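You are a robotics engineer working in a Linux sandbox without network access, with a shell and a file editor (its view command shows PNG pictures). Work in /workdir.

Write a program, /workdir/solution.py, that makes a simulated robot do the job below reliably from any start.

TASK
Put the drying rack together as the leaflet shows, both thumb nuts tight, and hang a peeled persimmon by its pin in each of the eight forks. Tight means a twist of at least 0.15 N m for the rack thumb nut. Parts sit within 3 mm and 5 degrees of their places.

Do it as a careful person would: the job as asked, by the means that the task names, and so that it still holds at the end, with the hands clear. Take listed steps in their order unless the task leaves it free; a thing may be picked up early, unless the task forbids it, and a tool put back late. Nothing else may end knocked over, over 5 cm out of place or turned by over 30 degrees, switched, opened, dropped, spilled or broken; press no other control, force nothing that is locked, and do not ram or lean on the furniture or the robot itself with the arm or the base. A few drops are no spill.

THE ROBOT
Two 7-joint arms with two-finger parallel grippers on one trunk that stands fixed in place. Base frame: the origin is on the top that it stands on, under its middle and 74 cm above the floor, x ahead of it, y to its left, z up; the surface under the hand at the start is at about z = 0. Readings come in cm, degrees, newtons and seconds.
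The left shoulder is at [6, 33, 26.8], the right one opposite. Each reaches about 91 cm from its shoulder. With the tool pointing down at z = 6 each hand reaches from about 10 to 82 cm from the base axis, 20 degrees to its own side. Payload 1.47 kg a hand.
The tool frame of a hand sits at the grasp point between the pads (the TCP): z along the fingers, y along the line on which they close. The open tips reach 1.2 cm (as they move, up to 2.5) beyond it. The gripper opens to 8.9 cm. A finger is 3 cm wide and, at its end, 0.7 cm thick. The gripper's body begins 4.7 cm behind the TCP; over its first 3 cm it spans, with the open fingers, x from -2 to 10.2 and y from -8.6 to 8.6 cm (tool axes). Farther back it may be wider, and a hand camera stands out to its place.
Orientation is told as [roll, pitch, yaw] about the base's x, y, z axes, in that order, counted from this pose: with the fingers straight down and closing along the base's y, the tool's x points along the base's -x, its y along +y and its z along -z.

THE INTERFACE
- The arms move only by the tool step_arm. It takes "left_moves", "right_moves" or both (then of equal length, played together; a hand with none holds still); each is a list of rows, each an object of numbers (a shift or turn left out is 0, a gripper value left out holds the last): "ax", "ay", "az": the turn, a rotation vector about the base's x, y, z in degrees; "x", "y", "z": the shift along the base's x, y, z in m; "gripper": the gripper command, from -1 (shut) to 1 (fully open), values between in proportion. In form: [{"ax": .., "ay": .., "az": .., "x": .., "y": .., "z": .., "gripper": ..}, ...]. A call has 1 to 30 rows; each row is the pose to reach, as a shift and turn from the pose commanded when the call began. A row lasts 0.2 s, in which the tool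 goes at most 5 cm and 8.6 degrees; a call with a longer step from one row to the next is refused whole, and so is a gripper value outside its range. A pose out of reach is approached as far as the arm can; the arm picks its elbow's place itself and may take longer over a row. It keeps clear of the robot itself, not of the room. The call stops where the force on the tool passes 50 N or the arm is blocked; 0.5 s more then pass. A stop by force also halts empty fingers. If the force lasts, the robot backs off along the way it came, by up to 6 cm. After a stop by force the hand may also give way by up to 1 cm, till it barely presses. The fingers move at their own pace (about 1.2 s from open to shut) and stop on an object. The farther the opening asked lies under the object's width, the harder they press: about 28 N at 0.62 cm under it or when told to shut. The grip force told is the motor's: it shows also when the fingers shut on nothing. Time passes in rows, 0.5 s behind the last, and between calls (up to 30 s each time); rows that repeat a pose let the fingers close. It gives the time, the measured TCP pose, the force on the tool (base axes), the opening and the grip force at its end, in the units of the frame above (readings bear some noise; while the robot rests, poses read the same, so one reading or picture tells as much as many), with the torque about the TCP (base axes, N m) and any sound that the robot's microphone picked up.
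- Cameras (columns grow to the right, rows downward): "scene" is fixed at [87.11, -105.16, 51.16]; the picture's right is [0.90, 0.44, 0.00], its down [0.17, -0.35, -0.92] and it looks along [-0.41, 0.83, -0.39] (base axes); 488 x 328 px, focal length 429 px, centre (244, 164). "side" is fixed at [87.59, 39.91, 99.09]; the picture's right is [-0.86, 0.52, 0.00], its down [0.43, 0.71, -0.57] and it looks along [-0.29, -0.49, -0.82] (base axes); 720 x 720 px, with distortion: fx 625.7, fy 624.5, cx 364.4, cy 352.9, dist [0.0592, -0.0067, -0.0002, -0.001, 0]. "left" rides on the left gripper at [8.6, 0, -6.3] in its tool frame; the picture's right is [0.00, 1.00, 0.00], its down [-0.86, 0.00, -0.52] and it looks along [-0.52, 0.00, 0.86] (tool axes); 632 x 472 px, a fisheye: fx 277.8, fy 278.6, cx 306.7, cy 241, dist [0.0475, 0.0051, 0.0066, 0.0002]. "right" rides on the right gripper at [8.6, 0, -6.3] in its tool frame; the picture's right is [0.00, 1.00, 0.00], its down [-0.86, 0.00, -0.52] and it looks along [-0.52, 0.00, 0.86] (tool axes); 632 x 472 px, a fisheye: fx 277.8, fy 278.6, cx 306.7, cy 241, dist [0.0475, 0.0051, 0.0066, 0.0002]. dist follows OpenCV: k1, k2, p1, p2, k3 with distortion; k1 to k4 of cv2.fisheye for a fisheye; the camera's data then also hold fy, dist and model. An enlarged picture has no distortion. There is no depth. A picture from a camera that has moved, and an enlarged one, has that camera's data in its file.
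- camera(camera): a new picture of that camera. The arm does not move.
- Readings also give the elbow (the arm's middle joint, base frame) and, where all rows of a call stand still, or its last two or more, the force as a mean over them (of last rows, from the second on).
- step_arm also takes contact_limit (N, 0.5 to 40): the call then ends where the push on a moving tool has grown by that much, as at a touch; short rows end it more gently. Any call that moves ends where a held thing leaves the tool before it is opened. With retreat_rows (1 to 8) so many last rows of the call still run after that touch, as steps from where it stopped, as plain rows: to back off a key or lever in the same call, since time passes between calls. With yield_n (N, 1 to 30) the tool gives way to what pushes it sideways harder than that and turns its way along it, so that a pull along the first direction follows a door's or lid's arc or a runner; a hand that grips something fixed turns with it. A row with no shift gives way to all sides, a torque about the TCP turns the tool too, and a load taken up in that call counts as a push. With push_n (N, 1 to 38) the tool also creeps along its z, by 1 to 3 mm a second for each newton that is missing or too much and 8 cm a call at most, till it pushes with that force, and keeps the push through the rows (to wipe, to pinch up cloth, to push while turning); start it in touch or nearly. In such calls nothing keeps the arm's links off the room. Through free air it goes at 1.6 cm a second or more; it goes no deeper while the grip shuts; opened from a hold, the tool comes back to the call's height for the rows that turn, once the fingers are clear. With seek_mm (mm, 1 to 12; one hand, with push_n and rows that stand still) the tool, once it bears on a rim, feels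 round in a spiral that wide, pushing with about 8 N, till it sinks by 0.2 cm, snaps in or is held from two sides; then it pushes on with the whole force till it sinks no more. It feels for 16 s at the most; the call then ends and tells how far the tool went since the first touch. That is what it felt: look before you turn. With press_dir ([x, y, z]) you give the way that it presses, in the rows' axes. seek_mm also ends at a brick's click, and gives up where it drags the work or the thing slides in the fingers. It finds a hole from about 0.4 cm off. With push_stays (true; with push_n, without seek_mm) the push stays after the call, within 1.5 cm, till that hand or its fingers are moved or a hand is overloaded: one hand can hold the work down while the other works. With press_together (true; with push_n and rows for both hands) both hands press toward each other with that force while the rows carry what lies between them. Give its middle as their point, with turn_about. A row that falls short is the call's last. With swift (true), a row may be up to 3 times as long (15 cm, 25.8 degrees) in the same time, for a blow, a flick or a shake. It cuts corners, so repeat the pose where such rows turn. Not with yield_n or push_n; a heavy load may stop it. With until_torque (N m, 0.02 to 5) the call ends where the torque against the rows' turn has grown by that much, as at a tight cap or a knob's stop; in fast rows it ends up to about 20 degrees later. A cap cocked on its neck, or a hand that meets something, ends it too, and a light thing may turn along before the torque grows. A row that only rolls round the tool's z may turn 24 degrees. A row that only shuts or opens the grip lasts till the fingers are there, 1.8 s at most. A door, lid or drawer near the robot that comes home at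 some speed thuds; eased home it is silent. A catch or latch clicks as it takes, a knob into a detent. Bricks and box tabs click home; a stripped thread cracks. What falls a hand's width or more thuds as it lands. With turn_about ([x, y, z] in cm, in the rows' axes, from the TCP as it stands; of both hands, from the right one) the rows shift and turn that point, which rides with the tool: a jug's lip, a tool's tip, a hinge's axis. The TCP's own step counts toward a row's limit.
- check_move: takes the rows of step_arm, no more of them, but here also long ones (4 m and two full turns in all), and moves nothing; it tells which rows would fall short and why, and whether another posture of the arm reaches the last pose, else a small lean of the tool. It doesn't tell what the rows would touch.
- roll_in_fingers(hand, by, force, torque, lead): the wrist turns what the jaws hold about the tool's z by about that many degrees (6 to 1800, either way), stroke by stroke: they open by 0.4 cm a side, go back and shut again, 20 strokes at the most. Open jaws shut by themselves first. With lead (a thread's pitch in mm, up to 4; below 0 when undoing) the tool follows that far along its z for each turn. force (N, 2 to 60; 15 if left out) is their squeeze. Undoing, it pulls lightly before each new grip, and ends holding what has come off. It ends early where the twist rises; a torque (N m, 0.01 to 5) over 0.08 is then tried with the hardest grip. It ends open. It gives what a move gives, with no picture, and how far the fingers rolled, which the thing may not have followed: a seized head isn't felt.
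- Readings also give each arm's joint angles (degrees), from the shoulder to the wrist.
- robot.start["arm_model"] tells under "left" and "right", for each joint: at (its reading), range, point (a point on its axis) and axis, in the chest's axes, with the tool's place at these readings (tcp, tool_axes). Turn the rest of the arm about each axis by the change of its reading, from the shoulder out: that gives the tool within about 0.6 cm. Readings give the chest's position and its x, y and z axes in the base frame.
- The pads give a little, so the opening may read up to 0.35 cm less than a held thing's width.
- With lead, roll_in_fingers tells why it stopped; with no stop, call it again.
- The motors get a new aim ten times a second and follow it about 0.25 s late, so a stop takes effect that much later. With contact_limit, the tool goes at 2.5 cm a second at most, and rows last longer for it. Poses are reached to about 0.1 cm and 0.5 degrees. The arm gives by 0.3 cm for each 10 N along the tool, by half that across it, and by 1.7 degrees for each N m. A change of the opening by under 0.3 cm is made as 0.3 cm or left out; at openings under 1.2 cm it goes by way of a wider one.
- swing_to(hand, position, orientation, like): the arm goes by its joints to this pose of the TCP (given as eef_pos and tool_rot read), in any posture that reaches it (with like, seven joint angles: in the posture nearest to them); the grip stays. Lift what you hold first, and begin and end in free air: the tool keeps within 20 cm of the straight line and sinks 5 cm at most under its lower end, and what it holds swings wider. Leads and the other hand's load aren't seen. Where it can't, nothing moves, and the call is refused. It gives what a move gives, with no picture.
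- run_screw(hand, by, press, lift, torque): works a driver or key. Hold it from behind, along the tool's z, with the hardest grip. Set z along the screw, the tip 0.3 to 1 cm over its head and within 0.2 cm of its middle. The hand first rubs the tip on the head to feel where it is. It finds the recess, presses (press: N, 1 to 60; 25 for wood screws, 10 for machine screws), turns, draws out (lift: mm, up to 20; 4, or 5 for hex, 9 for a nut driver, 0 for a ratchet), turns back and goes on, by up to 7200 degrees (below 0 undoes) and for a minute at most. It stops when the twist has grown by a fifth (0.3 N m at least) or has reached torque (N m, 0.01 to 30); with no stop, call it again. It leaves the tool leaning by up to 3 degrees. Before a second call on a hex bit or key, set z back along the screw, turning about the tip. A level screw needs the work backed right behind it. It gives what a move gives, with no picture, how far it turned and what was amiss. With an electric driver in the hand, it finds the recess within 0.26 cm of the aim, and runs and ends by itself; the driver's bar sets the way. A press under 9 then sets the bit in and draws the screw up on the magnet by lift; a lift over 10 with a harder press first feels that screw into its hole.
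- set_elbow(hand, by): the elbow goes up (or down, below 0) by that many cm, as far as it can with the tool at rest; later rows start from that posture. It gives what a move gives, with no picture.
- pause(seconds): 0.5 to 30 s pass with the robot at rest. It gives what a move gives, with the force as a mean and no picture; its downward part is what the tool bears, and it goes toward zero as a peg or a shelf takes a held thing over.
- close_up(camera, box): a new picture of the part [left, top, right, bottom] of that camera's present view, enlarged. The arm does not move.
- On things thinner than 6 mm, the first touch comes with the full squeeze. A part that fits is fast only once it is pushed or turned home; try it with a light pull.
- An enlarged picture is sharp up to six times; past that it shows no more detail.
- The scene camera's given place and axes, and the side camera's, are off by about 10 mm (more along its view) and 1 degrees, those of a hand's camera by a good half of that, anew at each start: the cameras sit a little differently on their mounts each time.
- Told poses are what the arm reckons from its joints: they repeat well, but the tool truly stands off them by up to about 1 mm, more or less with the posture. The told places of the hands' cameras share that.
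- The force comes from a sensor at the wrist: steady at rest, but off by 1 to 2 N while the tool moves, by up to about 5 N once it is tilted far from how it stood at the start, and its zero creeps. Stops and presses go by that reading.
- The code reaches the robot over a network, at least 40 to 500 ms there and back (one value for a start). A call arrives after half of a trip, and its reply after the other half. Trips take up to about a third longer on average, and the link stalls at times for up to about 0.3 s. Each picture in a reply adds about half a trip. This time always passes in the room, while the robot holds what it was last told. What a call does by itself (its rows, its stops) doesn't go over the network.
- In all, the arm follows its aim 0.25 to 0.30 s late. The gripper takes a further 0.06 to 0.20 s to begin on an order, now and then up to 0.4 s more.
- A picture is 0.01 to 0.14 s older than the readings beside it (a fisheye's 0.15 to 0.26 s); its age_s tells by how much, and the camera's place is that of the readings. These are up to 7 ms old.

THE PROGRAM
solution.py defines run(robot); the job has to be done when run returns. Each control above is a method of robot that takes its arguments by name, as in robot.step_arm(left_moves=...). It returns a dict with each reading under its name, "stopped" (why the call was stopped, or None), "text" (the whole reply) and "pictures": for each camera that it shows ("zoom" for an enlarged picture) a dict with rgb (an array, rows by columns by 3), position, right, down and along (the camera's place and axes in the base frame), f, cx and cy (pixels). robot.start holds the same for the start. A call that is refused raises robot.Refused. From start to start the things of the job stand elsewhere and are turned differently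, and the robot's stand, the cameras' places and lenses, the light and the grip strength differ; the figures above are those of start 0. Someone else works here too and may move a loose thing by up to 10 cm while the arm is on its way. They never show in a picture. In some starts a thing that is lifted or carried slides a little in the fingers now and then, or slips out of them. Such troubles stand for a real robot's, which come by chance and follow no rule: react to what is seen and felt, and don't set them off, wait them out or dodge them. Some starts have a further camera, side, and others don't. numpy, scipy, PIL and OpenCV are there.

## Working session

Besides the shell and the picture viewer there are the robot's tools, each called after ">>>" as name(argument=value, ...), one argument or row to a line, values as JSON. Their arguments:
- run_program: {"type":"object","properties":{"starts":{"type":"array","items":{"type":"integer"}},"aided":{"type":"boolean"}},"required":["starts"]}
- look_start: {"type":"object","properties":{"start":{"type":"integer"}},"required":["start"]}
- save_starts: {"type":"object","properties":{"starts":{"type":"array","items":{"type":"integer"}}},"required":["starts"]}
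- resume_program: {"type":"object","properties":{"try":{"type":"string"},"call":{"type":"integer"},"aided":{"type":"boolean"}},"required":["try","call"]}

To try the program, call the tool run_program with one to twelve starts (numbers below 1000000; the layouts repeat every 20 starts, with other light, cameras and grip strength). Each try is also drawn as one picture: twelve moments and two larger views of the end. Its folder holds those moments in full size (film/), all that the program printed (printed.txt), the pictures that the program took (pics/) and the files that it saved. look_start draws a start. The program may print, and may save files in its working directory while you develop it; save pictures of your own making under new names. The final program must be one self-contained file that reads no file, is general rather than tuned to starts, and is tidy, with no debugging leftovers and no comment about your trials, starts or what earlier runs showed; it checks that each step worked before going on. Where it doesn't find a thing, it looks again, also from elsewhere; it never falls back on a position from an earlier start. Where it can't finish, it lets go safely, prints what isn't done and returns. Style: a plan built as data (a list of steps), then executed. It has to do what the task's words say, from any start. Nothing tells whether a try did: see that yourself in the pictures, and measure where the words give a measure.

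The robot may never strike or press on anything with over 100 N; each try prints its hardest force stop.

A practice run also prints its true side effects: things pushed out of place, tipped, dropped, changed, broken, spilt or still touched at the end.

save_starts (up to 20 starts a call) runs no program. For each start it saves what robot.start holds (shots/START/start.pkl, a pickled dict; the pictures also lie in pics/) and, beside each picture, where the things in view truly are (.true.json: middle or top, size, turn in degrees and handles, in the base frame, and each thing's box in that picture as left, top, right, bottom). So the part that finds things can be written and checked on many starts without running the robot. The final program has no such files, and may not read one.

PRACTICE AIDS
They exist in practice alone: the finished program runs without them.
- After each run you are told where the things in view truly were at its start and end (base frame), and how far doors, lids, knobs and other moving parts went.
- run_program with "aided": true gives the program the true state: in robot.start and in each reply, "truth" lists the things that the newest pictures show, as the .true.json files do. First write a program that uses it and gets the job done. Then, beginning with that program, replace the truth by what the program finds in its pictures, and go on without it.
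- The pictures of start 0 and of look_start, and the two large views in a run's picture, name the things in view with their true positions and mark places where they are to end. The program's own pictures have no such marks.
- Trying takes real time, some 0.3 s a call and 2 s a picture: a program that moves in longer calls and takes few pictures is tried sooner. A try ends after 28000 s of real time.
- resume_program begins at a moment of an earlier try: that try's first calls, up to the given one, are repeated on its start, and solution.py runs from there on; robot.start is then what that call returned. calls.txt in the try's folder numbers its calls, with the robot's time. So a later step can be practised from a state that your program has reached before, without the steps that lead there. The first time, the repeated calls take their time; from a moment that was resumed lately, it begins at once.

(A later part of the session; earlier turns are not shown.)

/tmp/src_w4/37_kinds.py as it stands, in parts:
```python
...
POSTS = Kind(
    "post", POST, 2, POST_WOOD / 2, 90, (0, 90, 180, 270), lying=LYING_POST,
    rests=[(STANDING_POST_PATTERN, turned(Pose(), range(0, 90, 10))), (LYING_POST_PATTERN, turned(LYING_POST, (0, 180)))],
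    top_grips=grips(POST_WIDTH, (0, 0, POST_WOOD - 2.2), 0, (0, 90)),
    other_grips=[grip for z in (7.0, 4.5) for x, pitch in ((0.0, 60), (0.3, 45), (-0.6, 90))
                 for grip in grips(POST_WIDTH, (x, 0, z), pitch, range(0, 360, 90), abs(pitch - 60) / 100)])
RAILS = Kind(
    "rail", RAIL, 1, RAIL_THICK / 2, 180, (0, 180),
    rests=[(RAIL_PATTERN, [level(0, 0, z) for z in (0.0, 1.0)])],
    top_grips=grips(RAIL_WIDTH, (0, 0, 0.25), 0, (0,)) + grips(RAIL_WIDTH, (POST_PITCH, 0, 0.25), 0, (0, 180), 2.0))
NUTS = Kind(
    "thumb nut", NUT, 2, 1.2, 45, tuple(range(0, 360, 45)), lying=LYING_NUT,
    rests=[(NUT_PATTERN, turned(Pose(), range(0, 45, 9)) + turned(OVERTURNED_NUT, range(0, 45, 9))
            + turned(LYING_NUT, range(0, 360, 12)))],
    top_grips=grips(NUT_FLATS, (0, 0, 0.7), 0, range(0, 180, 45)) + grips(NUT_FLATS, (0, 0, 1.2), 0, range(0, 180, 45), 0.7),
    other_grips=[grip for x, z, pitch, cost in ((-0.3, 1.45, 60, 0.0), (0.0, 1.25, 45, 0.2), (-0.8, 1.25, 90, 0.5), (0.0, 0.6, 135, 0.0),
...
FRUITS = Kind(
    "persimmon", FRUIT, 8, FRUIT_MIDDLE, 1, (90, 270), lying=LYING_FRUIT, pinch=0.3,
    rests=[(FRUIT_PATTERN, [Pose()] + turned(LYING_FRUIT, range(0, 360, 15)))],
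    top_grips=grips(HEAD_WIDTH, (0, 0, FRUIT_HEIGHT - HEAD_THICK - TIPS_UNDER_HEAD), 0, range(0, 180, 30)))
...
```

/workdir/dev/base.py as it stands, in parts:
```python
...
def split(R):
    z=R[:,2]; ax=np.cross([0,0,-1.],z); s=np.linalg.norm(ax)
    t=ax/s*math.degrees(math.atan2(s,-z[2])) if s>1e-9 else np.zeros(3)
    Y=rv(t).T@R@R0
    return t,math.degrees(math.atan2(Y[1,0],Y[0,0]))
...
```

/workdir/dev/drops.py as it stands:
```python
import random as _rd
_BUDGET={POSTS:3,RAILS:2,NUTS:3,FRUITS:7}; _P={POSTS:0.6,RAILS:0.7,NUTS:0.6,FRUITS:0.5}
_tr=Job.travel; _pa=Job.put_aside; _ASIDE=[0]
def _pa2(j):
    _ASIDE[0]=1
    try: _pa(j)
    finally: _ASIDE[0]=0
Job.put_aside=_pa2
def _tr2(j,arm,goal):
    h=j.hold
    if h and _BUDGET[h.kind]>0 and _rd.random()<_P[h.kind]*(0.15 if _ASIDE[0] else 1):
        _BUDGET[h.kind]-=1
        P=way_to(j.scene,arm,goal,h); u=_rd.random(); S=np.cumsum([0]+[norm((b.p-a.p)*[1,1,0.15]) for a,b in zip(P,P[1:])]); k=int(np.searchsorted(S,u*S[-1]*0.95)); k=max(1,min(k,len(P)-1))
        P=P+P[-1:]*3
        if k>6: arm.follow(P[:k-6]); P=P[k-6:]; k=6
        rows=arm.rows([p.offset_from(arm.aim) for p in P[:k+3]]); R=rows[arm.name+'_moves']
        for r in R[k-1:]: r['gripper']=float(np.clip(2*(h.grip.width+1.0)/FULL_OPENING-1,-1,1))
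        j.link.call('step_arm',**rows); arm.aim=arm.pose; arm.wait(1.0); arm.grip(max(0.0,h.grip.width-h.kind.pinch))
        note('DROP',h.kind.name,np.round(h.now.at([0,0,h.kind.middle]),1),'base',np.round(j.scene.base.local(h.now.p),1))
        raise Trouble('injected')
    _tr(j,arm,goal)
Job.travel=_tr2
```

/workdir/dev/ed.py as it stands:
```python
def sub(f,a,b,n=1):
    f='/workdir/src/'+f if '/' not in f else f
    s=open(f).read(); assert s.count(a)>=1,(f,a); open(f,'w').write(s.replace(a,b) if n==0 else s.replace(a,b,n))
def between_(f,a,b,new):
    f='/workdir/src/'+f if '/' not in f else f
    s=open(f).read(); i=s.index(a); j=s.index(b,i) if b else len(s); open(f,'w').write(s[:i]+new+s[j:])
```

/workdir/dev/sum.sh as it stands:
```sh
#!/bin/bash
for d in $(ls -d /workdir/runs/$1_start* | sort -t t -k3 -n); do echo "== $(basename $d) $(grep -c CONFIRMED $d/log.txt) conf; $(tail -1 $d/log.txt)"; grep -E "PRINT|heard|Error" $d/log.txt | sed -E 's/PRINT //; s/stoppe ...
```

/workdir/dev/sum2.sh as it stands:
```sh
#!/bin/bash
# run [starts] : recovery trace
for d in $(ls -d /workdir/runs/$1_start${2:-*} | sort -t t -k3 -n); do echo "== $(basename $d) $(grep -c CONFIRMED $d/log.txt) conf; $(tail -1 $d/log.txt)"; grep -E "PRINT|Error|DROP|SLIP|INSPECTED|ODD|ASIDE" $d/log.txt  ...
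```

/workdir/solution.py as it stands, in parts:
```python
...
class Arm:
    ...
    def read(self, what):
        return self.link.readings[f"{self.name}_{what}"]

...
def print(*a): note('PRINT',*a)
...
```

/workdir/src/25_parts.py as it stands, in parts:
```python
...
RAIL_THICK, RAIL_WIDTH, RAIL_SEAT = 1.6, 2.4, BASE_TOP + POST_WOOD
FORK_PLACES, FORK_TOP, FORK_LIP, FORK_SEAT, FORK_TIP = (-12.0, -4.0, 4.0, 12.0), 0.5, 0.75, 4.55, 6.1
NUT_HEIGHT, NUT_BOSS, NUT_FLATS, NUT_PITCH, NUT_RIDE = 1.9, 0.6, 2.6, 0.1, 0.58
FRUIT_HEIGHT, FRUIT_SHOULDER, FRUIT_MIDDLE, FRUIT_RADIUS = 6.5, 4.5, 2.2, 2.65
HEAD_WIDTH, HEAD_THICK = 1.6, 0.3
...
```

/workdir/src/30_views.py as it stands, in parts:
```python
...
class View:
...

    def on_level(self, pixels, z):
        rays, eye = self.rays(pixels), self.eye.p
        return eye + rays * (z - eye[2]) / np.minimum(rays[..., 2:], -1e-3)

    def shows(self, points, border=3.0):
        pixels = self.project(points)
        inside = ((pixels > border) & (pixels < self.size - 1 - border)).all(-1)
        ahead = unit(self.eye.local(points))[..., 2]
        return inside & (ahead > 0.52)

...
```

>>> run_program(
  starts=[8,10,13,15,16,18,19,20,21,23,24,25],
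  aided=true,
)

```text
start 8: the program ran to its end; ended at 1332 s after 706 calls; force stops 0; side effects: none; picture: runs/026_start8/film.png
truly, at the start (base frame, cm): drying rack base middle [53.7, -7.8, 2.4], turned -9.0 degrees; rack post middle [41.2, -41.6, 7.1], turned 83.0 degrees; rack post middle [42.3, -32.6, 7.1], turned 83.0 degrees; fork rail middle [55.3, 26.9, 2.3], turned 179.0 degrees; peeled persimmon middle [61.6, -47.8, 3.8], turned 83.0 degrees; peeled persimmon middle [62.6, -39.6, 3.8], turned 120.0 degrees; peeled persimmon middle [63.5, -31.5, 3.8], turned 157.0 degrees; peeled persimmon middle [49.7, -46.8, 3.8], turned -66.0 degrees; peeled persimmon middle [53.6, -38.5, 3.8], turned -129.0 degrees; peeled persimmon middle [54.6, -30.4, 3.8], turned -92.0 degrees; peeled persimmon middle [63.0, 15.0, 3.8], turned -48.0 degrees; peeled persimmon middle [54.5, 15.0, 3.8], turned -11.0 degrees; rack thumb nut middle [40.2, 16.1, 1.5], turned 10.0 degrees; rack thumb nut middle [35.9, 6.0, 1.3], turned -16.0 degrees; fork rail tray middle [52.5, 22.0, 0.8], turned 90.0 degrees; drying rack leaflet middle [24.0, -8.0, 13.3], turned 90.0 degrees
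truly, at the end (base frame, cm): drying rack base middle [53.8, -7.8, 2.4], turned -9.0 degrees; rack post middle [61.7, -9.0, 8.6], turned 79.0 degrees; rack post middle [45.9, -6.6, 8.6], turned 78.0 degrees; fork rail middle [53.8, -7.9, 13.3], turned 172.0 degrees; peeled persimmon middle [42.5, -1.6, 10.0], turned -180.0 degrees; peeled persimmon middle [57.2, -12.9, 10.0], turned -154.0 degrees; peeled persimmon middle [66.3, -5.0, 10.0], turned 58.0 degrees; peeled persimmon middle [41.4, -10.7, 10.0], turned 40.0 degrees; peeled persimmon middle [49.2, -11.8, 10.0], turned -24.0 degrees; peeled persimmon middle [65.1, -14.0, 10.0], turned -11.0 degrees; peeled persimmon middle [58.5, -4.0, 10.0], turned -137.0 degrees; peeled persimmon middle [50.5, -2.8, 10.0], turned -75.0 degrees; rack thumb nut middle [61.7, -9.0, 15.0], turned 27.0 degrees; rack thumb nut middle [45.9, -6.6, 15.0], turned -151.0 degrees; patchwork cloth middle [32.0, 48.3, 2.4], its own corners [[31.7, 49.5, 0.6], [35.0, 59.9, 0.6], [29.1, 44.7, 3.1], [35.2, 43.0, 1.4]], 15% lying open; flat bamboo basket middle [34.5, 49.5, 1.8], turned 90.0 degrees

start 10: the program ran to its end; ended at 1415 s after 612 calls; force stops 0; side effects: none; picture: runs/026_start10/film.png
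truly, at the start (base frame, cm): drying rack base middle [54.6, -5.1, 2.4], turned 14.0 degrees; rack post middle [41.8, -41.8, 7.1], turned 86.0 degrees; rack post middle [42.4, -32.9, 7.1], turned 86.0 degrees; fork rail middle [52.5, 27.0, 2.3], turned -180.0 degrees; peeled persimmon middle [62.5, -47.0, 3.8], turned 86.0 degrees; peeled persimmon middle [63.0, -38.8, 3.8], turned 123.0 degrees; peeled persimmon middle [66.8, -29.3, 3.8], turned -156.0 degrees; peeled persimmon middle [53.5, -46.3, 3.8], turned -163.0 degrees; peeled persimmon middle [54.0, -38.2, 3.8], turned -126.0 degrees; peeled persimmon middle [54.6, -30.0, 3.8], turned -89.0 degrees; peeled persimmon middle [63.0, 15.0, 3.8], turned -48.0 degrees; peeled persimmon middle [54.5, 15.0, 3.8], turned -11.0 degrees; rack thumb nut middle [42.4, 13.8, 1.5], turned 30.0 degrees; rack thumb nut middle [28.2, 17.9, 1.0], turned -33.0 degrees; drying rack leaflet middle [24.0, -8.0, 13.3], turned 90.0 degrees; fork rail tray middle [52.5, 22.0, 0.8], turned 90.0 degrees
truly, at the end (base frame, cm): drying rack base middle [54.6, -5.1, 2.4], turned 14.0 degrees; rack post middle [62.3, -3.1, 8.6], turned 101.0 degrees; rack post middle [46.8, -7.1, 8.6], turned 101.0 degrees; fork rail middle [54.7, -5.2, 13.3], turned -165.0 degrees; peeled persimmon middle [52.0, -10.5, 10.0], turned -170.0 degrees; peeled persimmon middle [59.7, -8.5, 10.0], turned -117.0 degrees; peeled persimmon middle [67.5, -6.4, 10.0], turned -43.0 degrees; peeled persimmon middle [44.2, -12.5, 10.0], turned -48.0 degrees; peeled persimmon middle [41.9, -3.8, 10.0], turned 168.0 degrees; peeled persimmon middle [49.7, -1.8, 10.0], turned -168.0 degrees; peeled persimmon middle [65.2, 2.2, 10.0], turned -100.0 degrees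; peeled persimmon middle [57.4, 0.2, 10.0], turned -67.0 degrees; rack thumb nut middle [46.8, -7.1, 15.0], turned -84.0 degrees; rack thumb nut middle [62.3, -3.1, 15.0], turned -131.0 degrees; patchwork cloth middle [32.0, 48.3, 2.4], its own corners [[31.7, 49.5, 0.6], [35.0, 59.9, 0.6], [29.1, 44.7, 3.1], [35.2, 43.0, 1.4]], 15% lying open; flat bamboo basket middle [34.5, 49.5, 1.8], turned 90.0 degrees

start 13: the program ran to its end; ended at 1029 s after 563 calls; force stops 0; side effects: none; picture: runs/026_start13/film.png
truly, at the start (base frame, cm): drying rack base middle [52.8, -13.3, 2.4], turned 161.0 degrees; rack post middle [42.6, -47.9, 7.1], turned 92.0 degrees; rack post middle [42.2, -38.9, 7.1], turned 92.0 degrees; fork rail middle [52.8, 22.1, 2.3], turned 179.0 degrees; peeled persimmon middle [63.7, -50.9, 3.8], turned 92.0 degrees; peeled persimmon middle [63.4, -42.7, 3.8], turned 129.0 degrees; peeled persimmon middle [63.1, -34.5, 3.8], turned 166.0 degrees; peeled persimmon middle [55.8, -51.9, 3.8], turned -39.0 degrees; peeled persimmon middle [54.4, -43.0, 3.8], turned -120.0 degrees; peeled persimmon middle [54.1, -34.8, 3.8], turned -83.0 degrees; peeled persimmon middle [63.0, 9.9, 3.8], turned -49.0 degrees; peeled persimmon middle [54.5, 10.1, 3.8], turned -12.0 degrees; rack thumb nut middle [48.0, 6.1, 1.5], turned -165.0 degrees; rack thumb nut middle [28.8, 13.6, 1.0], turned -53.0 degrees; fork rail tray middle [52.7, 17.1, 0.8], turned 89.0 degrees; drying rack leaflet middle [23.7, -14.5, 13.3], turned 92.0 degrees
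truly, at the end (base frame, cm): drying rack base middle [52.7, -13.3, 2.4], turned 161.0 degrees; rack post middle [60.2, -15.9, 8.6], turned 69.0 degrees; rack post middle [45.1, -10.7, 8.6], turned 158.0 degrees; fork rail middle [52.7, -13.4, 13.3], turned 161.0 degrees; peeled persimmon middle [65.5, -12.9, 10.0], turned -10.0 degrees; peeled persimmon middle [62.8, -21.5, 10.0], turned -163.0 degrees; peeled persimmon middle [57.9, -10.4, 10.0], turned 57.0 degrees; peeled persimmon middle [39.9, -13.8, 10.0], turned 64.0 degrees; peeled persimmon middle [47.6, -16.4, 10.0], turned -22.0 degrees; peeled persimmon middle [55.2, -18.9, 10.0], turned -4.0 degrees; peeled persimmon middle [50.4, -7.8, 10.0], turned -134.0 degrees; peeled persimmon middle [42.9, -5.2, 10.0], turned 3.0 degrees; rack thumb nut middle [60.2, -15.9, 15.0], turned 153.0 degrees; rack thumb nut middle [45.1, -10.7, 15.0], turned -165.0 degrees; patchwork cloth middle [32.0, 43.3, 2.4], its own corners [[31.7, 44.5, 0.6], [35.0, 54.9, 0.6], [29.1, 39.7, 3.1], [35.2, 38.0, 1.4]], 15% lying open; flat bamboo basket middle [34.5, 44.5, 1.8], turned 90.0 degrees

start 15: the program ran to its end; ended at 1086 s after 565 calls; force stops 0; side effects: none; picture: runs/026_start15/film.png
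truly, at the start (base frame, cm): drying rack base middle [54.0, -8.3, 2.4], turned 91.0 degrees; rack post middle [41.5, -42.5, 7.1], turned 90.0 degrees; rack post middle [41.5, -33.5, 7.1], turned 90.0 degrees; fork rail middle [52.5, 27.1, 2.3], turned -177.0 degrees; peeled persimmon middle [62.5, -46.2, 3.8], turned 90.0 degrees; peeled persimmon middle [65.7, -36.3, 3.8], turned 165.0 degrees; peeled persimmon middle [67.1, -21.7, 3.3], turned 102.0 degrees; peeled persimmon middle [53.5, -46.2, 3.8], turned -159.0 degrees; peeled persimmon middle [53.5, -38.0, 3.8], turned -122.0 degrees; peeled persimmon middle [53.5, -29.8, 3.8], turned -85.0 degrees; peeled persimmon middle [63.7, 15.7, 3.8], turned -45.0 degrees; peeled persimmon middle [55.2, 15.3, 3.8], turned -8.0 degrees; rack thumb nut middle [45.9, 10.8, 1.5], turned 96.0 degrees; rack thumb nut middle [40.5, 10.5, 1.5], turned 116.0 degrees; fork rail tray middle [52.8, 22.1, 0.8], turned 93.0 degrees; drying rack leaflet middle [24.0, -8.0, 13.3], turned 90.0 degrees
truly, at the end (base frame, cm): drying rack base middle [54.0, -8.4, 2.4], turned 90.0 degrees; rack post middle [54.1, -16.4, 8.6], turned 88.0 degrees; rack post middle [53.9, -0.4, 8.6], turned 89.0 degrees; fork rail middle [53.9, -8.4, 13.3], turned 91.0 degrees; peeled persimmon middle [58.6, -20.5, 10.0], turned 91.0 degrees; peeled persimmon middle [58.6, -12.5, 10.0], turned 166.0 degrees; peeled persimmon middle [58.5, -4.5, 10.0], turned 84.0 degrees; peeled persimmon middle [49.5, -20.5, 10.0], turned -147.0 degrees; peeled persimmon middle [49.5, -12.4, 10.0], turned -121.0 degrees; peeled persimmon middle [49.3, -4.4, 10.0], turned -92.0 degrees; peeled persimmon middle [58.3, 3.6, 10.0], turned -15.0 degrees; peeled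 persimmon middle [49.2, 3.5, 10.0], turned 22.0 degrees; rack thumb nut middle [53.9, -0.4, 15.0], turned 36.0 degrees; rack thumb nut middle [54.1, -16.4, 15.0], turned 38.0 degrees; patchwork cloth middle [32.0, 48.3, 2.4], its own corners [[31.7, 49.5, 0.6], [35.0, 59.9, 0.6], [29.1, 44.7, 3.1], [35.2, 43.0, 1.4]], 15% lying open; flat bamboo basket middle [34.5, 49.5, 1.8], turned 90.0 degrees

start 16: the program ran to its end; ended at 1328 s after 634 calls; force stops 0; side effects: none; picture: runs/026_start16/film.png
truly, at the start (base frame, cm): drying rack base middle [54.8, -7.0, 2.4], turned 87.0 degrees; rack post middle [41.5, -42.5, 7.1], turned 90.0 degrees; rack post middle [41.5, -33.5, 7.1], turned 90.0 degrees; fork rail middle [52.5, 27.0, 2.3], turned -180.0 degrees; peeled persimmon middle [62.5, -46.2, 3.8], turned 90.0 degrees; peeled persimmon middle [62.5, -38.0, 3.8], turned 127.0 degrees; peeled persimmon middle [68.5, -21.3, 3.3], turned -50.0 degrees; peeled persimmon middle [53.5, -46.2, 3.8], turned -159.0 degrees; peeled persimmon middle [53.5, -38.0, 3.8], turned -122.0 degrees; peeled persimmon middle [53.5, -29.8, 3.8], turned -85.0 degrees; peeled persimmon middle [63.0, 15.0, 3.8], turned -48.0 degrees; peeled persimmon middle [54.5, 15.0, 3.8], turned -11.0 degrees; rack thumb nut middle [47.0, 15.0, 1.5], turned 90.0 degrees; rack thumb nut middle [26.4, 18.1, 1.0], turned -111.0 degrees; drying rack leaflet middle [23.8, -7.2, 13.3], turned 90.0 degrees; fork rail tray middle [52.5, 22.0, 0.8], turned 90.0 degrees
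truly, at the end (base frame, cm): drying rack base middle [54.9, -7.0, 2.4], turned 87.0 degrees; rack post middle [54.5, -15.0, 8.6], turned 86.0 degrees; rack post middle [55.3, 0.9, 8.6], turned 84.0 degrees; fork rail middle [54.9, -7.1, 13.3], turned 88.0 degrees; peeled persimmon middle [59.0, -19.3, 10.0], turned 95.0 degrees; peeled persimmon middle [59.3, -11.2, 10.0], turned 133.0 degrees; peeled persimmon middle [59.6, -3.2, 10.0], turned -66.0 degrees; peeled persimmon middle [49.9, -18.8, 10.0], turned -135.0 degrees; peeled persimmon middle [50.2, -10.9, 10.0], turned -122.0 degrees; peeled persimmon middle [50.5, -2.9, 10.0], turned -101.0 degrees; peeled persimmon middle [60.0, 4.7, 10.0], turned -39.0 degrees; peeled persimmon middle [50.7, 5.1, 10.0], turned 9.0 degrees; rack thumb nut middle [55.3, 0.9, 15.0], turned 82.0 degrees; rack thumb nut middle [54.5, -15.0, 15.0], turned -51.0 degrees; patchwork cloth middle [32.0, 48.3, 2.4], its own corners [[31.7, 49.5, 0.6], [35.0, 59.9, 0.6], [29.1, 44.7, 3.1], [35.2, 43.0, 1.4]], 15% lying open; flat bamboo basket middle [34.5, 49.5, 1.8], turned 90.0 degrees

start 18: the program ran to its end; ended at 1270 s after 608 calls; force stops 0; side effects: none; picture: runs/026_start18/film.png
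truly, at the start (base frame, cm): drying rack base middle [53.8, -6.1, 2.4], turned 21.0 degrees; rack post middle [41.8, -42.2, 7.1], turned 88.0 degrees; rack post middle [42.2, -33.2, 7.1], turned 88.0 degrees; fork rail middle [58.5, 27.1, 2.3], turned 177.0 degrees; peeled persimmon middle [62.7, -46.7, 3.8], turned 88.0 degrees; peeled persimmon middle [64.5, -39.0, 3.8], turned 63.0 degrees; peeled persimmon middle [63.3, -30.3, 3.8], turned 162.0 degrees; peeled persimmon middle [53.7, -46.4, 3.8], turned -161.0 degrees; peeled persimmon middle [54.0, -38.2, 3.8], turned -124.0 degrees; peeled persimmon middle [54.3, -30.0, 3.8], turned -87.0 degrees; peeled persimmon middle [63.0, 15.2, 3.8], turned -49.0 degrees; peeled persimmon middle [54.5, 15.3, 3.8], turned -12.0 degrees; rack thumb nut middle [45.7, 14.8, 1.5], turned -38.0 degrees; rack thumb nut middle [38.8, 14.6, 1.5], turned 110.0 degrees; persimmon tray middle [53.0, -38.1, 1.3], turned 88.0 degrees; fork rail tray middle [52.6, 22.3, 0.8], turned 89.0 degrees
truly, at the end (base frame, cm): drying rack base middle [53.8, -6.0, 2.4], turned 21.0 degrees; rack post middle [61.3, -3.2, 8.6], turned 108.0 degrees; rack post middle [46.3, -8.9, 8.6], turned 109.0 degrees; fork rail middle [53.9, -6.0, 13.3], turned -159.0 degrees; peeled persimmon middle [51.8, -11.6, 10.0], turned -144.0 degrees; peeled persimmon middle [66.7, -5.8, 10.0], turned 165.0 degrees; peeled persimmon middle [59.2, -8.8, 10.0], turned -87.0 degrees; peeled persimmon middle [44.3, -14.5, 10.0], turned -45.0 degrees; peeled persimmon middle [41.0, -6.2, 10.0], turned 172.0 degrees; peeled persimmon middle [48.6, -3.2, 10.0], turned -147.0 degrees; peeled persimmon middle [63.5, 2.6, 10.0], turned -89.0 degrees; peeled persimmon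 middle [56.0, -0.4, 10.0], turned -58.0 degrees; rack thumb nut middle [61.3, -3.2, 15.0], turned -81.0 degrees; rack thumb nut middle [46.3, -8.9, 15.0], turned 55.0 degrees; patchwork cloth middle [32.0, 48.3, 2.4], its own corners [[31.7, 49.5, 0.6], [35.0, 59.9, 0.6], [29.1, 44.7, 3.1], [35.2, 43.0, 1.4]], 15% lying open; flat bamboo basket middle [34.5, 49.5, 1.8], turned 90.0 degrees

start 19: the program ran to its end; ended at 1475 s after 766 calls; force stops 0; side effects: none; picture: runs/026_start19/film.png
truly, at the start (base frame, cm): drying rack base middle [55.5, -8.3, 2.4], turned -80.0 degrees; rack post middle [43.2, -43.6, 7.1], turned 92.0 degrees; rack post middle [42.8, -34.6, 7.1], turned 92.0 degrees; fork rail middle [52.9, 27.5, 2.3], turned -178.0 degrees; peeled persimmon middle [64.3, -46.5, 3.8], turned 92.0 degrees; peeled persimmon middle [64.0, -38.3, 3.8], turned 129.0 degrees; peeled persimmon middle [63.7, -30.1, 3.8], turned 166.0 degrees; peeled persimmon middle [55.3, -46.8, 3.8], turned -157.0 degrees; peeled persimmon middle [55.0, -38.6, 3.8], turned -120.0 degrees; peeled persimmon middle [54.7, -30.4, 3.8], turned -83.0 degrees; peeled persimmon middle [63.7, 15.8, 3.8], turned -46.0 degrees; peeled persimmon middle [55.2, 15.6, 3.8], turned -9.0 degrees; rack thumb nut middle [48.2, 11.7, 1.5], turned 120.0 degrees; rack thumb nut middle [34.1, 22.0, 1.0], turned 118.0 degrees; drying rack leaflet middle [24.3, -11.7, 13.3], turned 90.0 degrees; fork rail tray middle [53.0, 22.5, 0.8], turned 92.0 degrees
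truly, at the end (base frame, cm): drying rack base middle [55.4, -8.3, 2.4], turned -80.0 degrees; rack post middle [56.8, -16.2, 8.6], turned 97.0 degrees; rack post middle [54.0, -0.4, 8.6], turned 97.0 degrees; fork rail middle [55.4, -8.4, 13.3], turned 99.0 degrees; peeled persimmon middle [61.9, -19.5, 10.0], turned 127.0 degrees; peeled persimmon middle [60.6, -11.5, 10.0], turned 136.0 degrees; peeled persimmon middle [59.3, -3.7, 10.0], turned 165.0 degrees; peeled persimmon middle [53.0, -21.0, 10.0], turned 113.0 degrees; peeled persimmon middle [51.7, -13.1, 10.0], turned -89.0 degrees; peeled persimmon middle [50.4, -5.1, 10.0], turned -53.0 degrees; peeled persimmon middle [58.0, 4.2, 10.0], turned -6.0 degrees; peeled persimmon middle [49.0, 2.8, 10.0], turned 4.0 degrees; rack thumb nut middle [54.0, -0.4, 15.0], turned 87.0 degrees; rack thumb nut middle [56.8, -16.2, 15.0], turned 91.0 degrees; patchwork cloth middle [32.0, 48.3, 2.4], its own corners [[31.7, 49.5, 0.6], [35.0, 59.9, 0.6], [29.1, 44.7, 3.1], [35.2, 43.0, 1.4]], 15% lying open; flat bamboo basket middle [34.5, 49.5, 1.8], turned 90.0 degrees

start 20: the program ran to its end; ended at 1157 s after 560 calls; force stops 0; side effects: none; picture: runs/026_start20/film.png
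truly, at the start (base frame, cm): drying rack base middle [49.8, -7.7, 2.4], turned 82.0 degrees; rack post middle [41.5, -42.5, 7.1], turned 90.0 degrees; rack post middle [41.5, -33.5, 7.1], turned 90.0 degrees; fork rail middle [58.3, 27.8, 2.3], turned -5.0 degrees; peeled persimmon middle [62.5, -46.2, 3.8], turned 90.0 degrees; peeled persimmon middle [62.5, -38.0, 3.8], turned 127.0 degrees; peeled persimmon middle [62.5, -29.8, 3.8], turned 164.0 degrees; peeled persimmon middle [53.5, -46.2, 3.8], turned -159.0 degrees; peeled persimmon middle [53.5, -38.0, 3.8], turned -122.0 degrees; peeled persimmon middle [53.5, -29.8, 3.8], turned -85.0 degrees; peeled persimmon middle [63.8, 16.4, 3.8], turned -89.0 degrees; peeled persimmon middle [54.9, 15.0, 3.8], turned -10.0 degrees; rack thumb nut middle [47.3, 17.4, 1.5], turned 8.0 degrees; rack thumb nut middle [42.1, 11.0, 1.5], turned -29.0 degrees; drying rack leaflet middle [23.7, 2.9, 13.3], turned 89.0 degrees; persimmon tray middle [52.5, -38.0, 1.3], turned 90.0 degrees
truly, at the end (base frame, cm): drying rack base middle [49.8, -7.6, 2.4], turned 82.0 degrees; rack post middle [48.6, -15.5, 8.6], turned 80.0 degrees; rack post middle [50.9, 0.3, 8.6], turned 79.0 degrees; fork rail middle [49.6, -7.6, 13.3], turned -98.0 degrees; peeled persimmon middle [52.6, -20.1, 10.0], turned 81.0 degrees; peeled persimmon middle [53.6, -12.1, 10.0], turned 138.0 degrees; peeled persimmon middle [54.7, -4.2, 10.0], turned 139.0 degrees; peeled persimmon middle [43.5, -18.8, 10.0], turned -136.0 degrees; peeled persimmon middle [44.6, -10.9, 10.0], turned -136.0 degrees; peeled persimmon middle [45.7, -3.0, 10.0], turned -85.0 degrees; peeled persimmon middle [55.9, 3.5, 10.0], turned -82.0 degrees; peeled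 persimmon middle [46.9, 4.8, 10.0], turned -7.0 degrees; rack thumb nut middle [50.9, 0.3, 15.0], turned -20.0 degrees; rack thumb nut middle [48.6, -15.5, 15.0], turned -108.0 degrees; patchwork cloth middle [32.0, 48.3, 2.4], its own corners [[31.7, 49.5, 0.6], [35.0, 59.9, 0.6], [29.1, 44.7, 3.1], [35.2, 43.0, 1.4]], 15% lying open; flat bamboo basket middle [34.5, 49.5, 1.8], turned 90.0 degrees

start 21: the program ran to its end; ended at 1119 s after 563 calls; force stops 0; side effects: none; picture: runs/026_start21/film.png
truly, at the start (base frame, cm): drying rack base middle [48.2, -6.8, 2.4], turned 90.0 degrees; rack post middle [43.0, -40.5, 7.1], turned 85.0 degrees; rack post middle [43.7, -31.6, 7.1], turned 85.0 degrees; fork rail middle [52.5, 27.0, 2.3], turned -180.0 degrees; peeled persimmon middle [63.6, -46.0, 3.8], turned 85.0 degrees; peeled persimmon middle [64.3, -37.8, 3.8], turned 122.0 degrees; peeled persimmon middle [67.4, -29.3, 3.8], turned -146.0 degrees; peeled persimmon middle [54.6, -45.2, 3.8], turned -164.0 degrees; peeled persimmon middle [55.3, -37.1, 3.8], turned -127.0 degrees; peeled persimmon middle [56.0, -28.9, 3.8], turned -90.0 degrees; peeled persimmon middle [63.0, 15.0, 3.8], turned -48.0 degrees; peeled persimmon middle [54.5, 15.0, 3.8], turned -11.0 degrees; rack thumb nut middle [48.5, 15.0, 1.5], turned 86.0 degrees; rack thumb nut middle [38.4, 14.0, 1.5], turned 63.0 degrees; drying rack leaflet middle [24.0, -8.4, 13.3], turned 90.0 degrees; fork rail tray middle [52.5, 22.0, 0.8], turned 90.0 degrees
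truly, at the end (base frame, cm): drying rack base middle [48.2, -6.8, 2.4], turned 90.0 degrees; rack post middle [48.2, -14.8, 8.6], turned 88.0 degrees; rack post middle [48.1, 1.3, 8.6], turned 88.0 degrees; fork rail middle [48.1, -6.7, 13.3], turned 91.0 degrees; peeled persimmon middle [52.9, -18.6, 10.0], turned 89.0 degrees; peeled persimmon middle [52.8, -10.6, 10.0], turned 119.0 degrees; peeled persimmon middle [52.7, -2.6, 10.0], turned -161.0 degrees; peeled persimmon middle [43.9, -18.8, 10.0], turned -153.0 degrees; peeled persimmon middle [43.7, -10.8, 10.0], turned -121.0 degrees; peeled persimmon middle [43.6, -2.7, 10.0], turned -84.0 degrees; peeled persimmon middle [52.6, 5.3, 10.0], turned -27.0 degrees; peeled persimmon middle [43.5, 5.3, 10.0], turned 8.0 degrees; rack thumb nut middle [48.1, 1.3, 15.0], turned 79.0 degrees; rack thumb nut middle [48.2, -14.8, 15.0], turned 34.0 degrees; patchwork cloth middle [32.0, 48.3, 2.4], its own corners [[31.7, 49.5, 0.6], [35.0, 59.9, 0.6], [29.1, 44.7, 3.1], [35.2, 43.0, 1.4]], 15% lying open; flat bamboo basket middle [34.5, 49.5, 1.8], turned 90.0 degrees

start 23: the program ran to its end; ended at 1047 s after 556 calls; force stops 0; side effects: none; picture: runs/026_start23/film.png
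truly, at the start (base frame, cm): drying rack base middle [51.4, -7.2, 2.4], turned 164.0 degrees; rack post middle [43.2, -37.9, 7.1], turned 86.0 degrees; rack post middle [43.8, -28.9, 7.1], turned 86.0 degrees; fork rail middle [52.5, 27.0, 2.3], turned -180.0 degrees; peeled persimmon middle [63.9, -43.0, 3.8], turned 86.0 degrees; peeled persimmon middle [64.4, -34.8, 3.8], turned 123.0 degrees; peeled persimmon middle [65.0, -26.7, 3.8], turned 160.0 degrees; peeled persimmon middle [54.9, -42.4, 3.8], turned -163.0 degrees; peeled persimmon middle [51.3, -33.9, 3.8], turned 99.0 degrees; peeled persimmon middle [56.0, -26.0, 3.8], turned -89.0 degrees; peeled persimmon middle [63.0, 15.0, 3.8], turned -48.0 degrees; peeled persimmon middle [54.5, 15.0, 3.8], turned -11.0 degrees; rack thumb nut middle [45.2, 13.4, 1.5], turned 178.0 degrees; rack thumb nut middle [34.1, 21.1, 1.0], turned -79.0 degrees; fork rail tray middle [52.5, 22.0, 0.8], turned 90.0 degrees; drying rack leaflet middle [23.6, -8.8, 13.3], turned 93.0 degrees
truly, at the end (base frame, cm): drying rack base middle [51.4, -7.2, 2.4], turned 164.0 degrees; rack post middle [59.1, -9.4, 8.6], turned 72.0 degrees; rack post middle [43.7, -5.0, 8.6], turned 161.0 degrees; fork rail middle [51.4, -7.2, 13.3], turned 165.0 degrees; peeled persimmon middle [61.8, -14.7, 10.0], turned 161.0 degrees; peeled persimmon middle [56.5, -3.8, 10.0], turned -150.0 degrees; peeled persimmon middle [64.3, -6.0, 10.0], turned 60.0 degrees; peeled persimmon middle [38.6, -8.4, 10.0], turned -67.0 degrees; peeled persimmon middle [46.5, -10.5, 10.0], turned 161.0 degrees; peeled persimmon middle [54.1, -12.6, 10.0], turned -32.0 degrees; peeled persimmon middle [48.9, -1.8, 10.0], turned -126.0 degrees; peeled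 persimmon middle [41.2, 0.2, 10.0], turned -83.0 degrees; rack thumb nut middle [59.1, -9.4, 15.0], turned 111.0 degrees; rack thumb nut middle [43.7, -5.0, 15.0], turned -71.0 degrees; patchwork cloth middle [32.0, 48.3, 2.4], its own corners [[31.7, 49.5, 0.6], [35.0, 59.9, 0.6], [29.1, 44.7, 3.1], [35.2, 43.0, 1.4]], 15% lying open; flat bamboo basket middle [34.5, 49.5, 1.8], turned 90.0 degrees

start 24: the program ran to its end; ended at 1038 s after 564 calls; force stops 0; side effects: none; picture: runs/026_start24/film.png
truly, at the start (base frame, cm): drying rack base middle [52.8, -4.4, 2.4], turned -15.0 degrees; rack post middle [43.4, -42.9, 7.1], turned 89.0 degrees; rack post middle [43.5, -33.9, 7.1], turned 89.0 degrees; fork rail middle [52.5, 27.0, 2.3], turned 180.0 degrees; peeled persimmon middle [64.3, -46.9, 3.8], turned 89.0 degrees; peeled persimmon middle [64.4, -38.7, 3.8], turned 126.0 degrees; peeled persimmon middle [67.4, -21.4, 3.3], turned -104.0 degrees; peeled persimmon middle [55.3, -46.8, 3.8], turned -160.0 degrees; peeled persimmon middle [55.4, -38.6, 3.8], turned -123.0 degrees; peeled persimmon middle [55.6, -30.4, 3.8], turned -86.0 degrees; peeled persimmon middle [63.0, 15.0, 3.8], turned -48.0 degrees; peeled persimmon middle [54.9, 13.3, 3.8], turned 90.0 degrees; rack thumb nut middle [48.4, 11.7, 1.5], turned 43.0 degrees; rack thumb nut middle [43.0, 11.9, 1.5], turned -178.0 degrees; fork rail tray middle [52.5, 22.0, 0.8], turned 90.0 degrees; drying rack leaflet middle [23.9, -2.9, 13.3], turned 90.0 degrees
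truly, at the end (base frame, cm): drying rack base middle [52.9, -4.4, 2.4], turned -15.0 degrees; rack post middle [60.6, -6.4, 8.6], turned 74.0 degrees; rack post middle [45.1, -2.4, 8.6], turned 162.0 degrees; fork rail middle [52.9, -4.4, 13.3], turned 166.0 degrees; peeled persimmon middle [55.7, -9.8, 10.0], turned -171.0 degrees; peeled persimmon middle [63.5, -11.7, 10.0], turned -141.0 degrees; peeled persimmon middle [57.8, -0.9, 10.0], turned -55.0 degrees; peeled persimmon middle [40.2, -5.9, 10.0], turned -58.0 degrees; peeled persimmon middle [48.0, -7.9, 10.0], turned -54.0 degrees; peeled persimmon middle [42.3, 2.9, 10.0], turned -22.0 degrees; peeled persimmon middle [65.7, -2.9, 10.0], turned -150.0 degrees; peeled persimmon middle [50.2, 0.9, 10.0], turned 1.0 degrees; rack thumb nut middle [60.6, -6.4, 15.0], turned 22.0 degrees; rack thumb nut middle [45.1, -2.4, 15.0], turned 113.0 degrees; patchwork cloth middle [32.1, 48.3, 2.4], its own corners [[31.8, 49.5, 0.6], [35.0, 59.9, 0.6], [29.1, 44.6, 3.1], [35.2, 43.0, 1.4]], 15% lying open; flat bamboo basket middle [34.5, 49.5, 1.8], turned 90.0 degrees

start 25: the program ran to its end; ended at 1260 s after 651 calls; force stops 0; side effects: none; picture: runs/026_start25/film.png
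truly, at the start (base frame, cm): drying rack base middle [49.1, -7.4, 2.4], turned 87.0 degrees; rack post middle [43.3, -42.8, 7.1], turned 92.0 degrees; rack post middle [42.9, -33.8, 7.1], turned 92.0 degrees; fork rail middle [52.5, 27.0, 2.3], turned -180.0 degrees; peeled persimmon middle [64.4, -45.6, 3.8], turned 92.0 degrees; peeled persimmon middle [64.1, -37.4, 3.8], turned 129.0 degrees; peeled persimmon middle [63.7, -29.2, 3.8], turned 166.0 degrees; peeled persimmon middle [55.4, -46.0, 3.8], turned -157.0 degrees; peeled persimmon middle [55.1, -37.8, 3.8], turned -120.0 degrees; peeled persimmon middle [54.7, -29.6, 3.8], turned -83.0 degrees; peeled persimmon middle [63.0, 15.0, 3.8], turned -48.0 degrees; peeled persimmon middle [54.5, 15.0, 3.8], turned -11.0 degrees; rack thumb nut middle [44.6, 13.9, 1.5], turned 89.0 degrees; rack thumb nut middle [39.8, 12.2, 1.5], turned -149.0 degrees; fork rail tray middle [52.5, 22.0, 0.8], turned 90.0 degrees; drying rack leaflet middle [24.8, -6.8, 13.3], turned 90.0 degrees
truly, at the end (base frame, cm): drying rack base middle [49.1, -7.5, 2.4], turned 87.0 degrees; rack post middle [48.7, -15.4, 8.6], turned 85.0 degrees; rack post middle [49.4, 0.5, 8.6], turned 85.0 degrees; fork rail middle [49.0, -7.5, 13.3], turned 87.0 degrees; peeled persimmon middle [53.1, -19.6, 10.0], turned 103.0 degrees; peeled persimmon middle [53.4, -11.7, 10.0], turned 118.0 degrees; peeled persimmon middle [53.8, -3.7, 10.0], turned 150.0 degrees; peeled persimmon middle [43.9, -19.3, 10.0], turned -145.0 degrees; peeled persimmon middle [44.3, -11.4, 10.0], turned -120.0 degrees; peeled persimmon middle [44.7, -3.3, 10.0], turned -79.0 degrees; peeled persimmon middle [54.2, 4.2, 10.0], turned -23.0 degrees; peeled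 persimmon middle [45.0, 4.6, 10.0], turned -7.0 degrees; rack thumb nut middle [49.4, 0.5, 15.0], turned 31.0 degrees; rack thumb nut middle [48.7, -15.4, 15.0], turned 79.0 degrees; patchwork cloth middle [32.0, 48.3, 2.4], its own corners [[31.7, 49.5, 0.6], [35.0, 59.9, 0.6], [29.1, 44.7, 3.1], [35.2, 43.0, 1.4]], 15% lying open; flat bamboo basket middle [34.5, 49.5, 1.8], turned 90.0 degrees
```

```bash
cd /workdir; dev/sum.sh 026; dev/sum2.sh 026 | grep -v "The rack is built" | grep -E "==|SLIP|INSP|ODD|ASIDE" | cut -c1-110; grep -c leant runs/026*/log.txt | grep -v ":0"; cp -r src /tmp/src_w6
```

```text
== 026_start8 23 conf; 706 real 779 cpu 71
546  fork 4: the persimmon has moved 
== 026_start10 23 conf; 612 real 769 cpu 51
444  fork 4: the persimmon has moved 
== 026_start13 23 conf; 563 real 628 cpu 40
== 026_start15 23 conf; 565 real 660 cpu 50
== 026_start16 23 conf; 634 real 765 cpu 68
80  a post at the second socket: the right hand was stopped: the held thing left the tool 
470  fork 4: the persimmon has moved 
== 026_start18 23 conf; 608 real 736 cpu 47
371  fork 1: the persimmon has moved 
== 026_start19 23 conf; 766 real 879 cpu 115
103  a rail at the posts: the left hand was stopped: the held thing left the tool x2
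498  fork 5: the right hand was stopped: the held thing left the tool 
546  heard: thud | the held thing left the tool 
546  fork 5: the right hand was stopped: the held thing left the tool 
647  fork 7: the persimmon has moved 
673  fork 7: the right hand was stopped: the held thing left the tool 
== 026_start20 23 conf; 560 real 654 cpu 38
== 026_start21 23 conf; 563 real 650 cpu 39
== 026_start23 23 conf; 556 real 634 cpu 38
== 026_start24 23 conf; 564 real 624 cpu 39
== 026_start25 23 conf; 651 real 728 cpu 65
80  a post at the second socket: the right hand was stopped: the held thing left the tool 
167  a tight thumb nut on the first stud: the thumb nut has moved 
== 026_start8 23 conf; 706 real 779 cpu 71
132 INSPECTED l nut [35.7 5.7 1.3] t90 sup [0.48, 0.68, 0.64] true [35.9, 6.0, 1.3] t90
134 ODD l w1.9 lean 0 pitch 90 cost 6.4
150 ASIDE [46. 14. 1.8] t90
159 INSPECTED l nut [46. 14. 1.8] t91 sup [0.58, 0.5, 0.65] true [46.3, 14.0, 1.8] t90
164 ODD r w2.6 lean 15 pitch 76 cost 4.1
179 ASIDE [47.5 21.5 1.8] t90
192 INSPECTED l nut [47.4 21.4 1.8] t89 sup [0.54, 0.68, 0.64] true [47.6, 21.6, 1.8] t90
194 ODD l w2.6 lean 30 pitch 59 cost 1.6
209 ASIDE [55. 21.5 1.7] t0
== 026_start10 23 conf; 612 real 769 cpu 51
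130 ODD r w2.6 lean 15 pitch 15 cost 0.0
145 ASIDE [47.5 17. 1.7] t0
== 026_start13 23 conf; 563 real 628 cpu 40
== 026_start15 23 conf; 565 real 660 cpu 50
137 INSPECTED r nut [40.5 10.4 1.8] t1 sup [0.62, 0.29, 0.58] true [40.5, 10.5, 1.5] t0
250 INSPECTED r nut [45.8 10.8 1.8] t2 sup [0.18, 0.56, 0.56] true [45.9, 10.8, 1.5] t0
== 026_start16 23 conf; 634 real 765 cpu 68
80 SLIP [[43.03, 45.96, 34.96], [55.09, 0.74, 19.81]]
168 ODD r w2.6 lean 30 pitch 30 cost 1.3
184 ASIDE [44.5 20. 1.7] t0
== 026_start18 23 conf; 608 real 736 cpu 47
77 INSPECTED r post [ 41.8 -42.2 5.7] t0 sup [0.52, 0.51, 0.58] true [41.8, -42.2, 7.1] t0
== 026_start19 23 conf; 766 real 879 cpu 115
103 SLIP [[52.88, 27.48, 6.29], [43.0, -45.99, 35.01]]
130 SLIP [[52.87, 27.36, 19.4], [42.97, -46.01, 35.0]]
498 SLIP [[43.05, 46.03, 34.94], [47.76, -21.81, 17.01]]
525 INSPECTED r pers [ 44.5 -30.5 3.1] t90 sup [0.74, 0.67, 0.64] true [44.2, -31.6, 3.0] t90
529 ODD r w5.0 lean 15 pitch 75 cost 15.9
546 SLIP [[42.93, 45.98, 34.99], [44.17, 14.97, 8.79]]
572 INSPECTED l pers [41.3 11.9 3.2] t61 sup [0.69, 0.73, 0.56] true [40.8, 11.1, 3.6] t62
575 ODD r w1.6 lean 0 pitch 61 cost 0.0
593 ASIDE [44.5 15.5 3. ] t20
673 SLIP [[42.94, 46.0, 34.97], [49.04, -36.91, 11.96]]
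== 026_start20 23 conf; 560 real 654 cpu 38
== 026_start21 23 conf; 563 real 650 cpu 39
== 026_start23 23 conf; 556 real 634 cpu 38
== 026_start24 23 conf; 564 real 624 cpu 39
== 026_start25 23 conf; 651 real 728 cpu 65
80 SLIP [[43.0, 46.02, 35.01], [48.79, -0.55, 19.92]]
```

View /workdir/runs/026_start19/film.png

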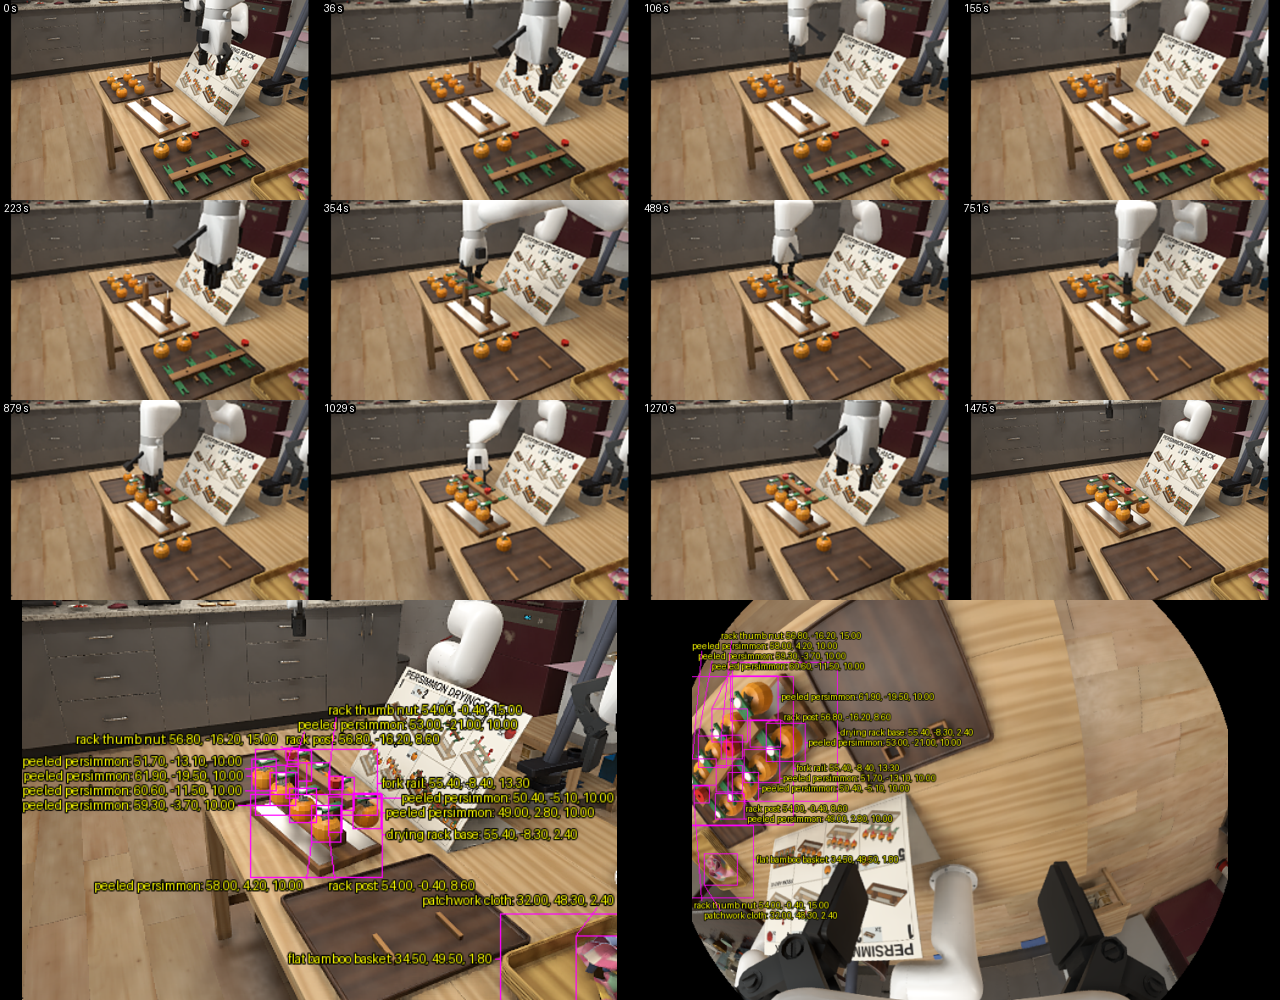

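```bash
cd /workdir; dev/mk.sh; cat dev/mk.sh; cat > dev/unused.py <<'E'
import ast,re,collections
s=open('/workdir/solution.py').read(); t=ast.parse(s)
words=collections.Counter()
for n in ast.walk(t):
    if isinstance(n,ast.Name) and isinstance(n.ctx,ast.Load): words[n.id]+=1
    if isinstance(n,ast.Attribute) and isinstance(n.ctx,ast.Load): words[n.attr]+=1
defs=set()
for n in ast.walk(t):
    if isinstance(n,(ast.FunctionDef,ast.ClassDef)): defs.add(n.name)
    if isinstance(n,ast.Name) and isinstance(n.ctx,ast.Store): defs.add(n.id)
    if isinstance(n,ast.Attribute) and isinstance(n.ctx,ast.Store): defs.add(n.attr)
    if isinstance(n,ast.alias): defs.add(n.asname or n.name)
print('unused',sorted(d for d in defs if not words[d] and not d.startswith('__')))
for f in ast.walk(t):
    if isinstance(f,ast.FunctionDef):
        used={n.id for n in ast.walk(f) if isinstance(n,ast.Name) and isinstance(n.ctx,ast.Load)}
        u=[a.arg for a in f.args.args if a.arg not in used and a.arg!='self']+[n.id for n in ast.walk(f) if isinstance(n,ast.Name) and isinstance(n.ctx,ast.Store) and n.id not in used and n.id!='_']
        if u: print(f.name,u)
L=s.split('\n'); print(len(L),'lines; over 130:',sum(len(l)>130 for l in L),'over 140',sum(len(l)>140 for l in L),'over 120',sum(len(l)>120 for l in L))
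E
python3 dev/unused.py; python3 -m black --version; python3 -m pyflakes --version
```

```text
#!/bin/sh
cd /workdir; if [ -z "$1" ]; then cat src/*.py > solution.py; else cat src/*.py dev/devtools.py "$@" > solution.py; fi; python3 -m py_compile solution.py
unused ['FORK_LIP', 'FORK_TIP', 'FRUIT_RADIUS', '_', 'on_level', 'run']
2265 lines; over 130: 21 over 140 2 over 120 70
python3.13: No module named black
python3.13: No module named pyflakes
```

```bash
cd /workdir; python3 - <<'E'
exec(open('/workdir/dev/ed.py').read())
sub('25_parts.py',"FORK_PLACES, FORK_TOP, FORK_LIP, FORK_SEAT, FORK_TIP = (-12.0, -4.0, 4.0, 12.0), 0.5, 0.75, 4.55, 6.1","FORK_PLACES, FORK_TOP, FORK_SEAT = (-12.0, -4.0, 4.0, 12.0), 0.5, 4.55")
sub('25_parts.py',"FRUIT_HEIGHT, FRUIT_SHOULDER, FRUIT_MIDDLE, FRUIT_RADIUS = 6.5, 4.5, 2.2, 2.65","FRUIT_HEIGHT, FRUIT_SHOULDER, FRUIT_MIDDLE = 6.5, 4.5, 2.2")
between_('30_views.py','    def on_level(','    def shows(','')
sub('/workdir/dev/drops.py','_BUDGET={POSTS:3,RAILS:2,NUTS:3,FRUITS:7}','_BUDGET={POSTS:1,RAILS:2,NUTS:3,FRUITS:6}')
E
dev/mk.sh; python3 dev/unused.py; dev/mk.sh dev/trace.py dev/drops.py
```

```text
unused ['_', 'rays', 'run']
2261 lines; over 130: 21 over 140 2 over 120 70
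```

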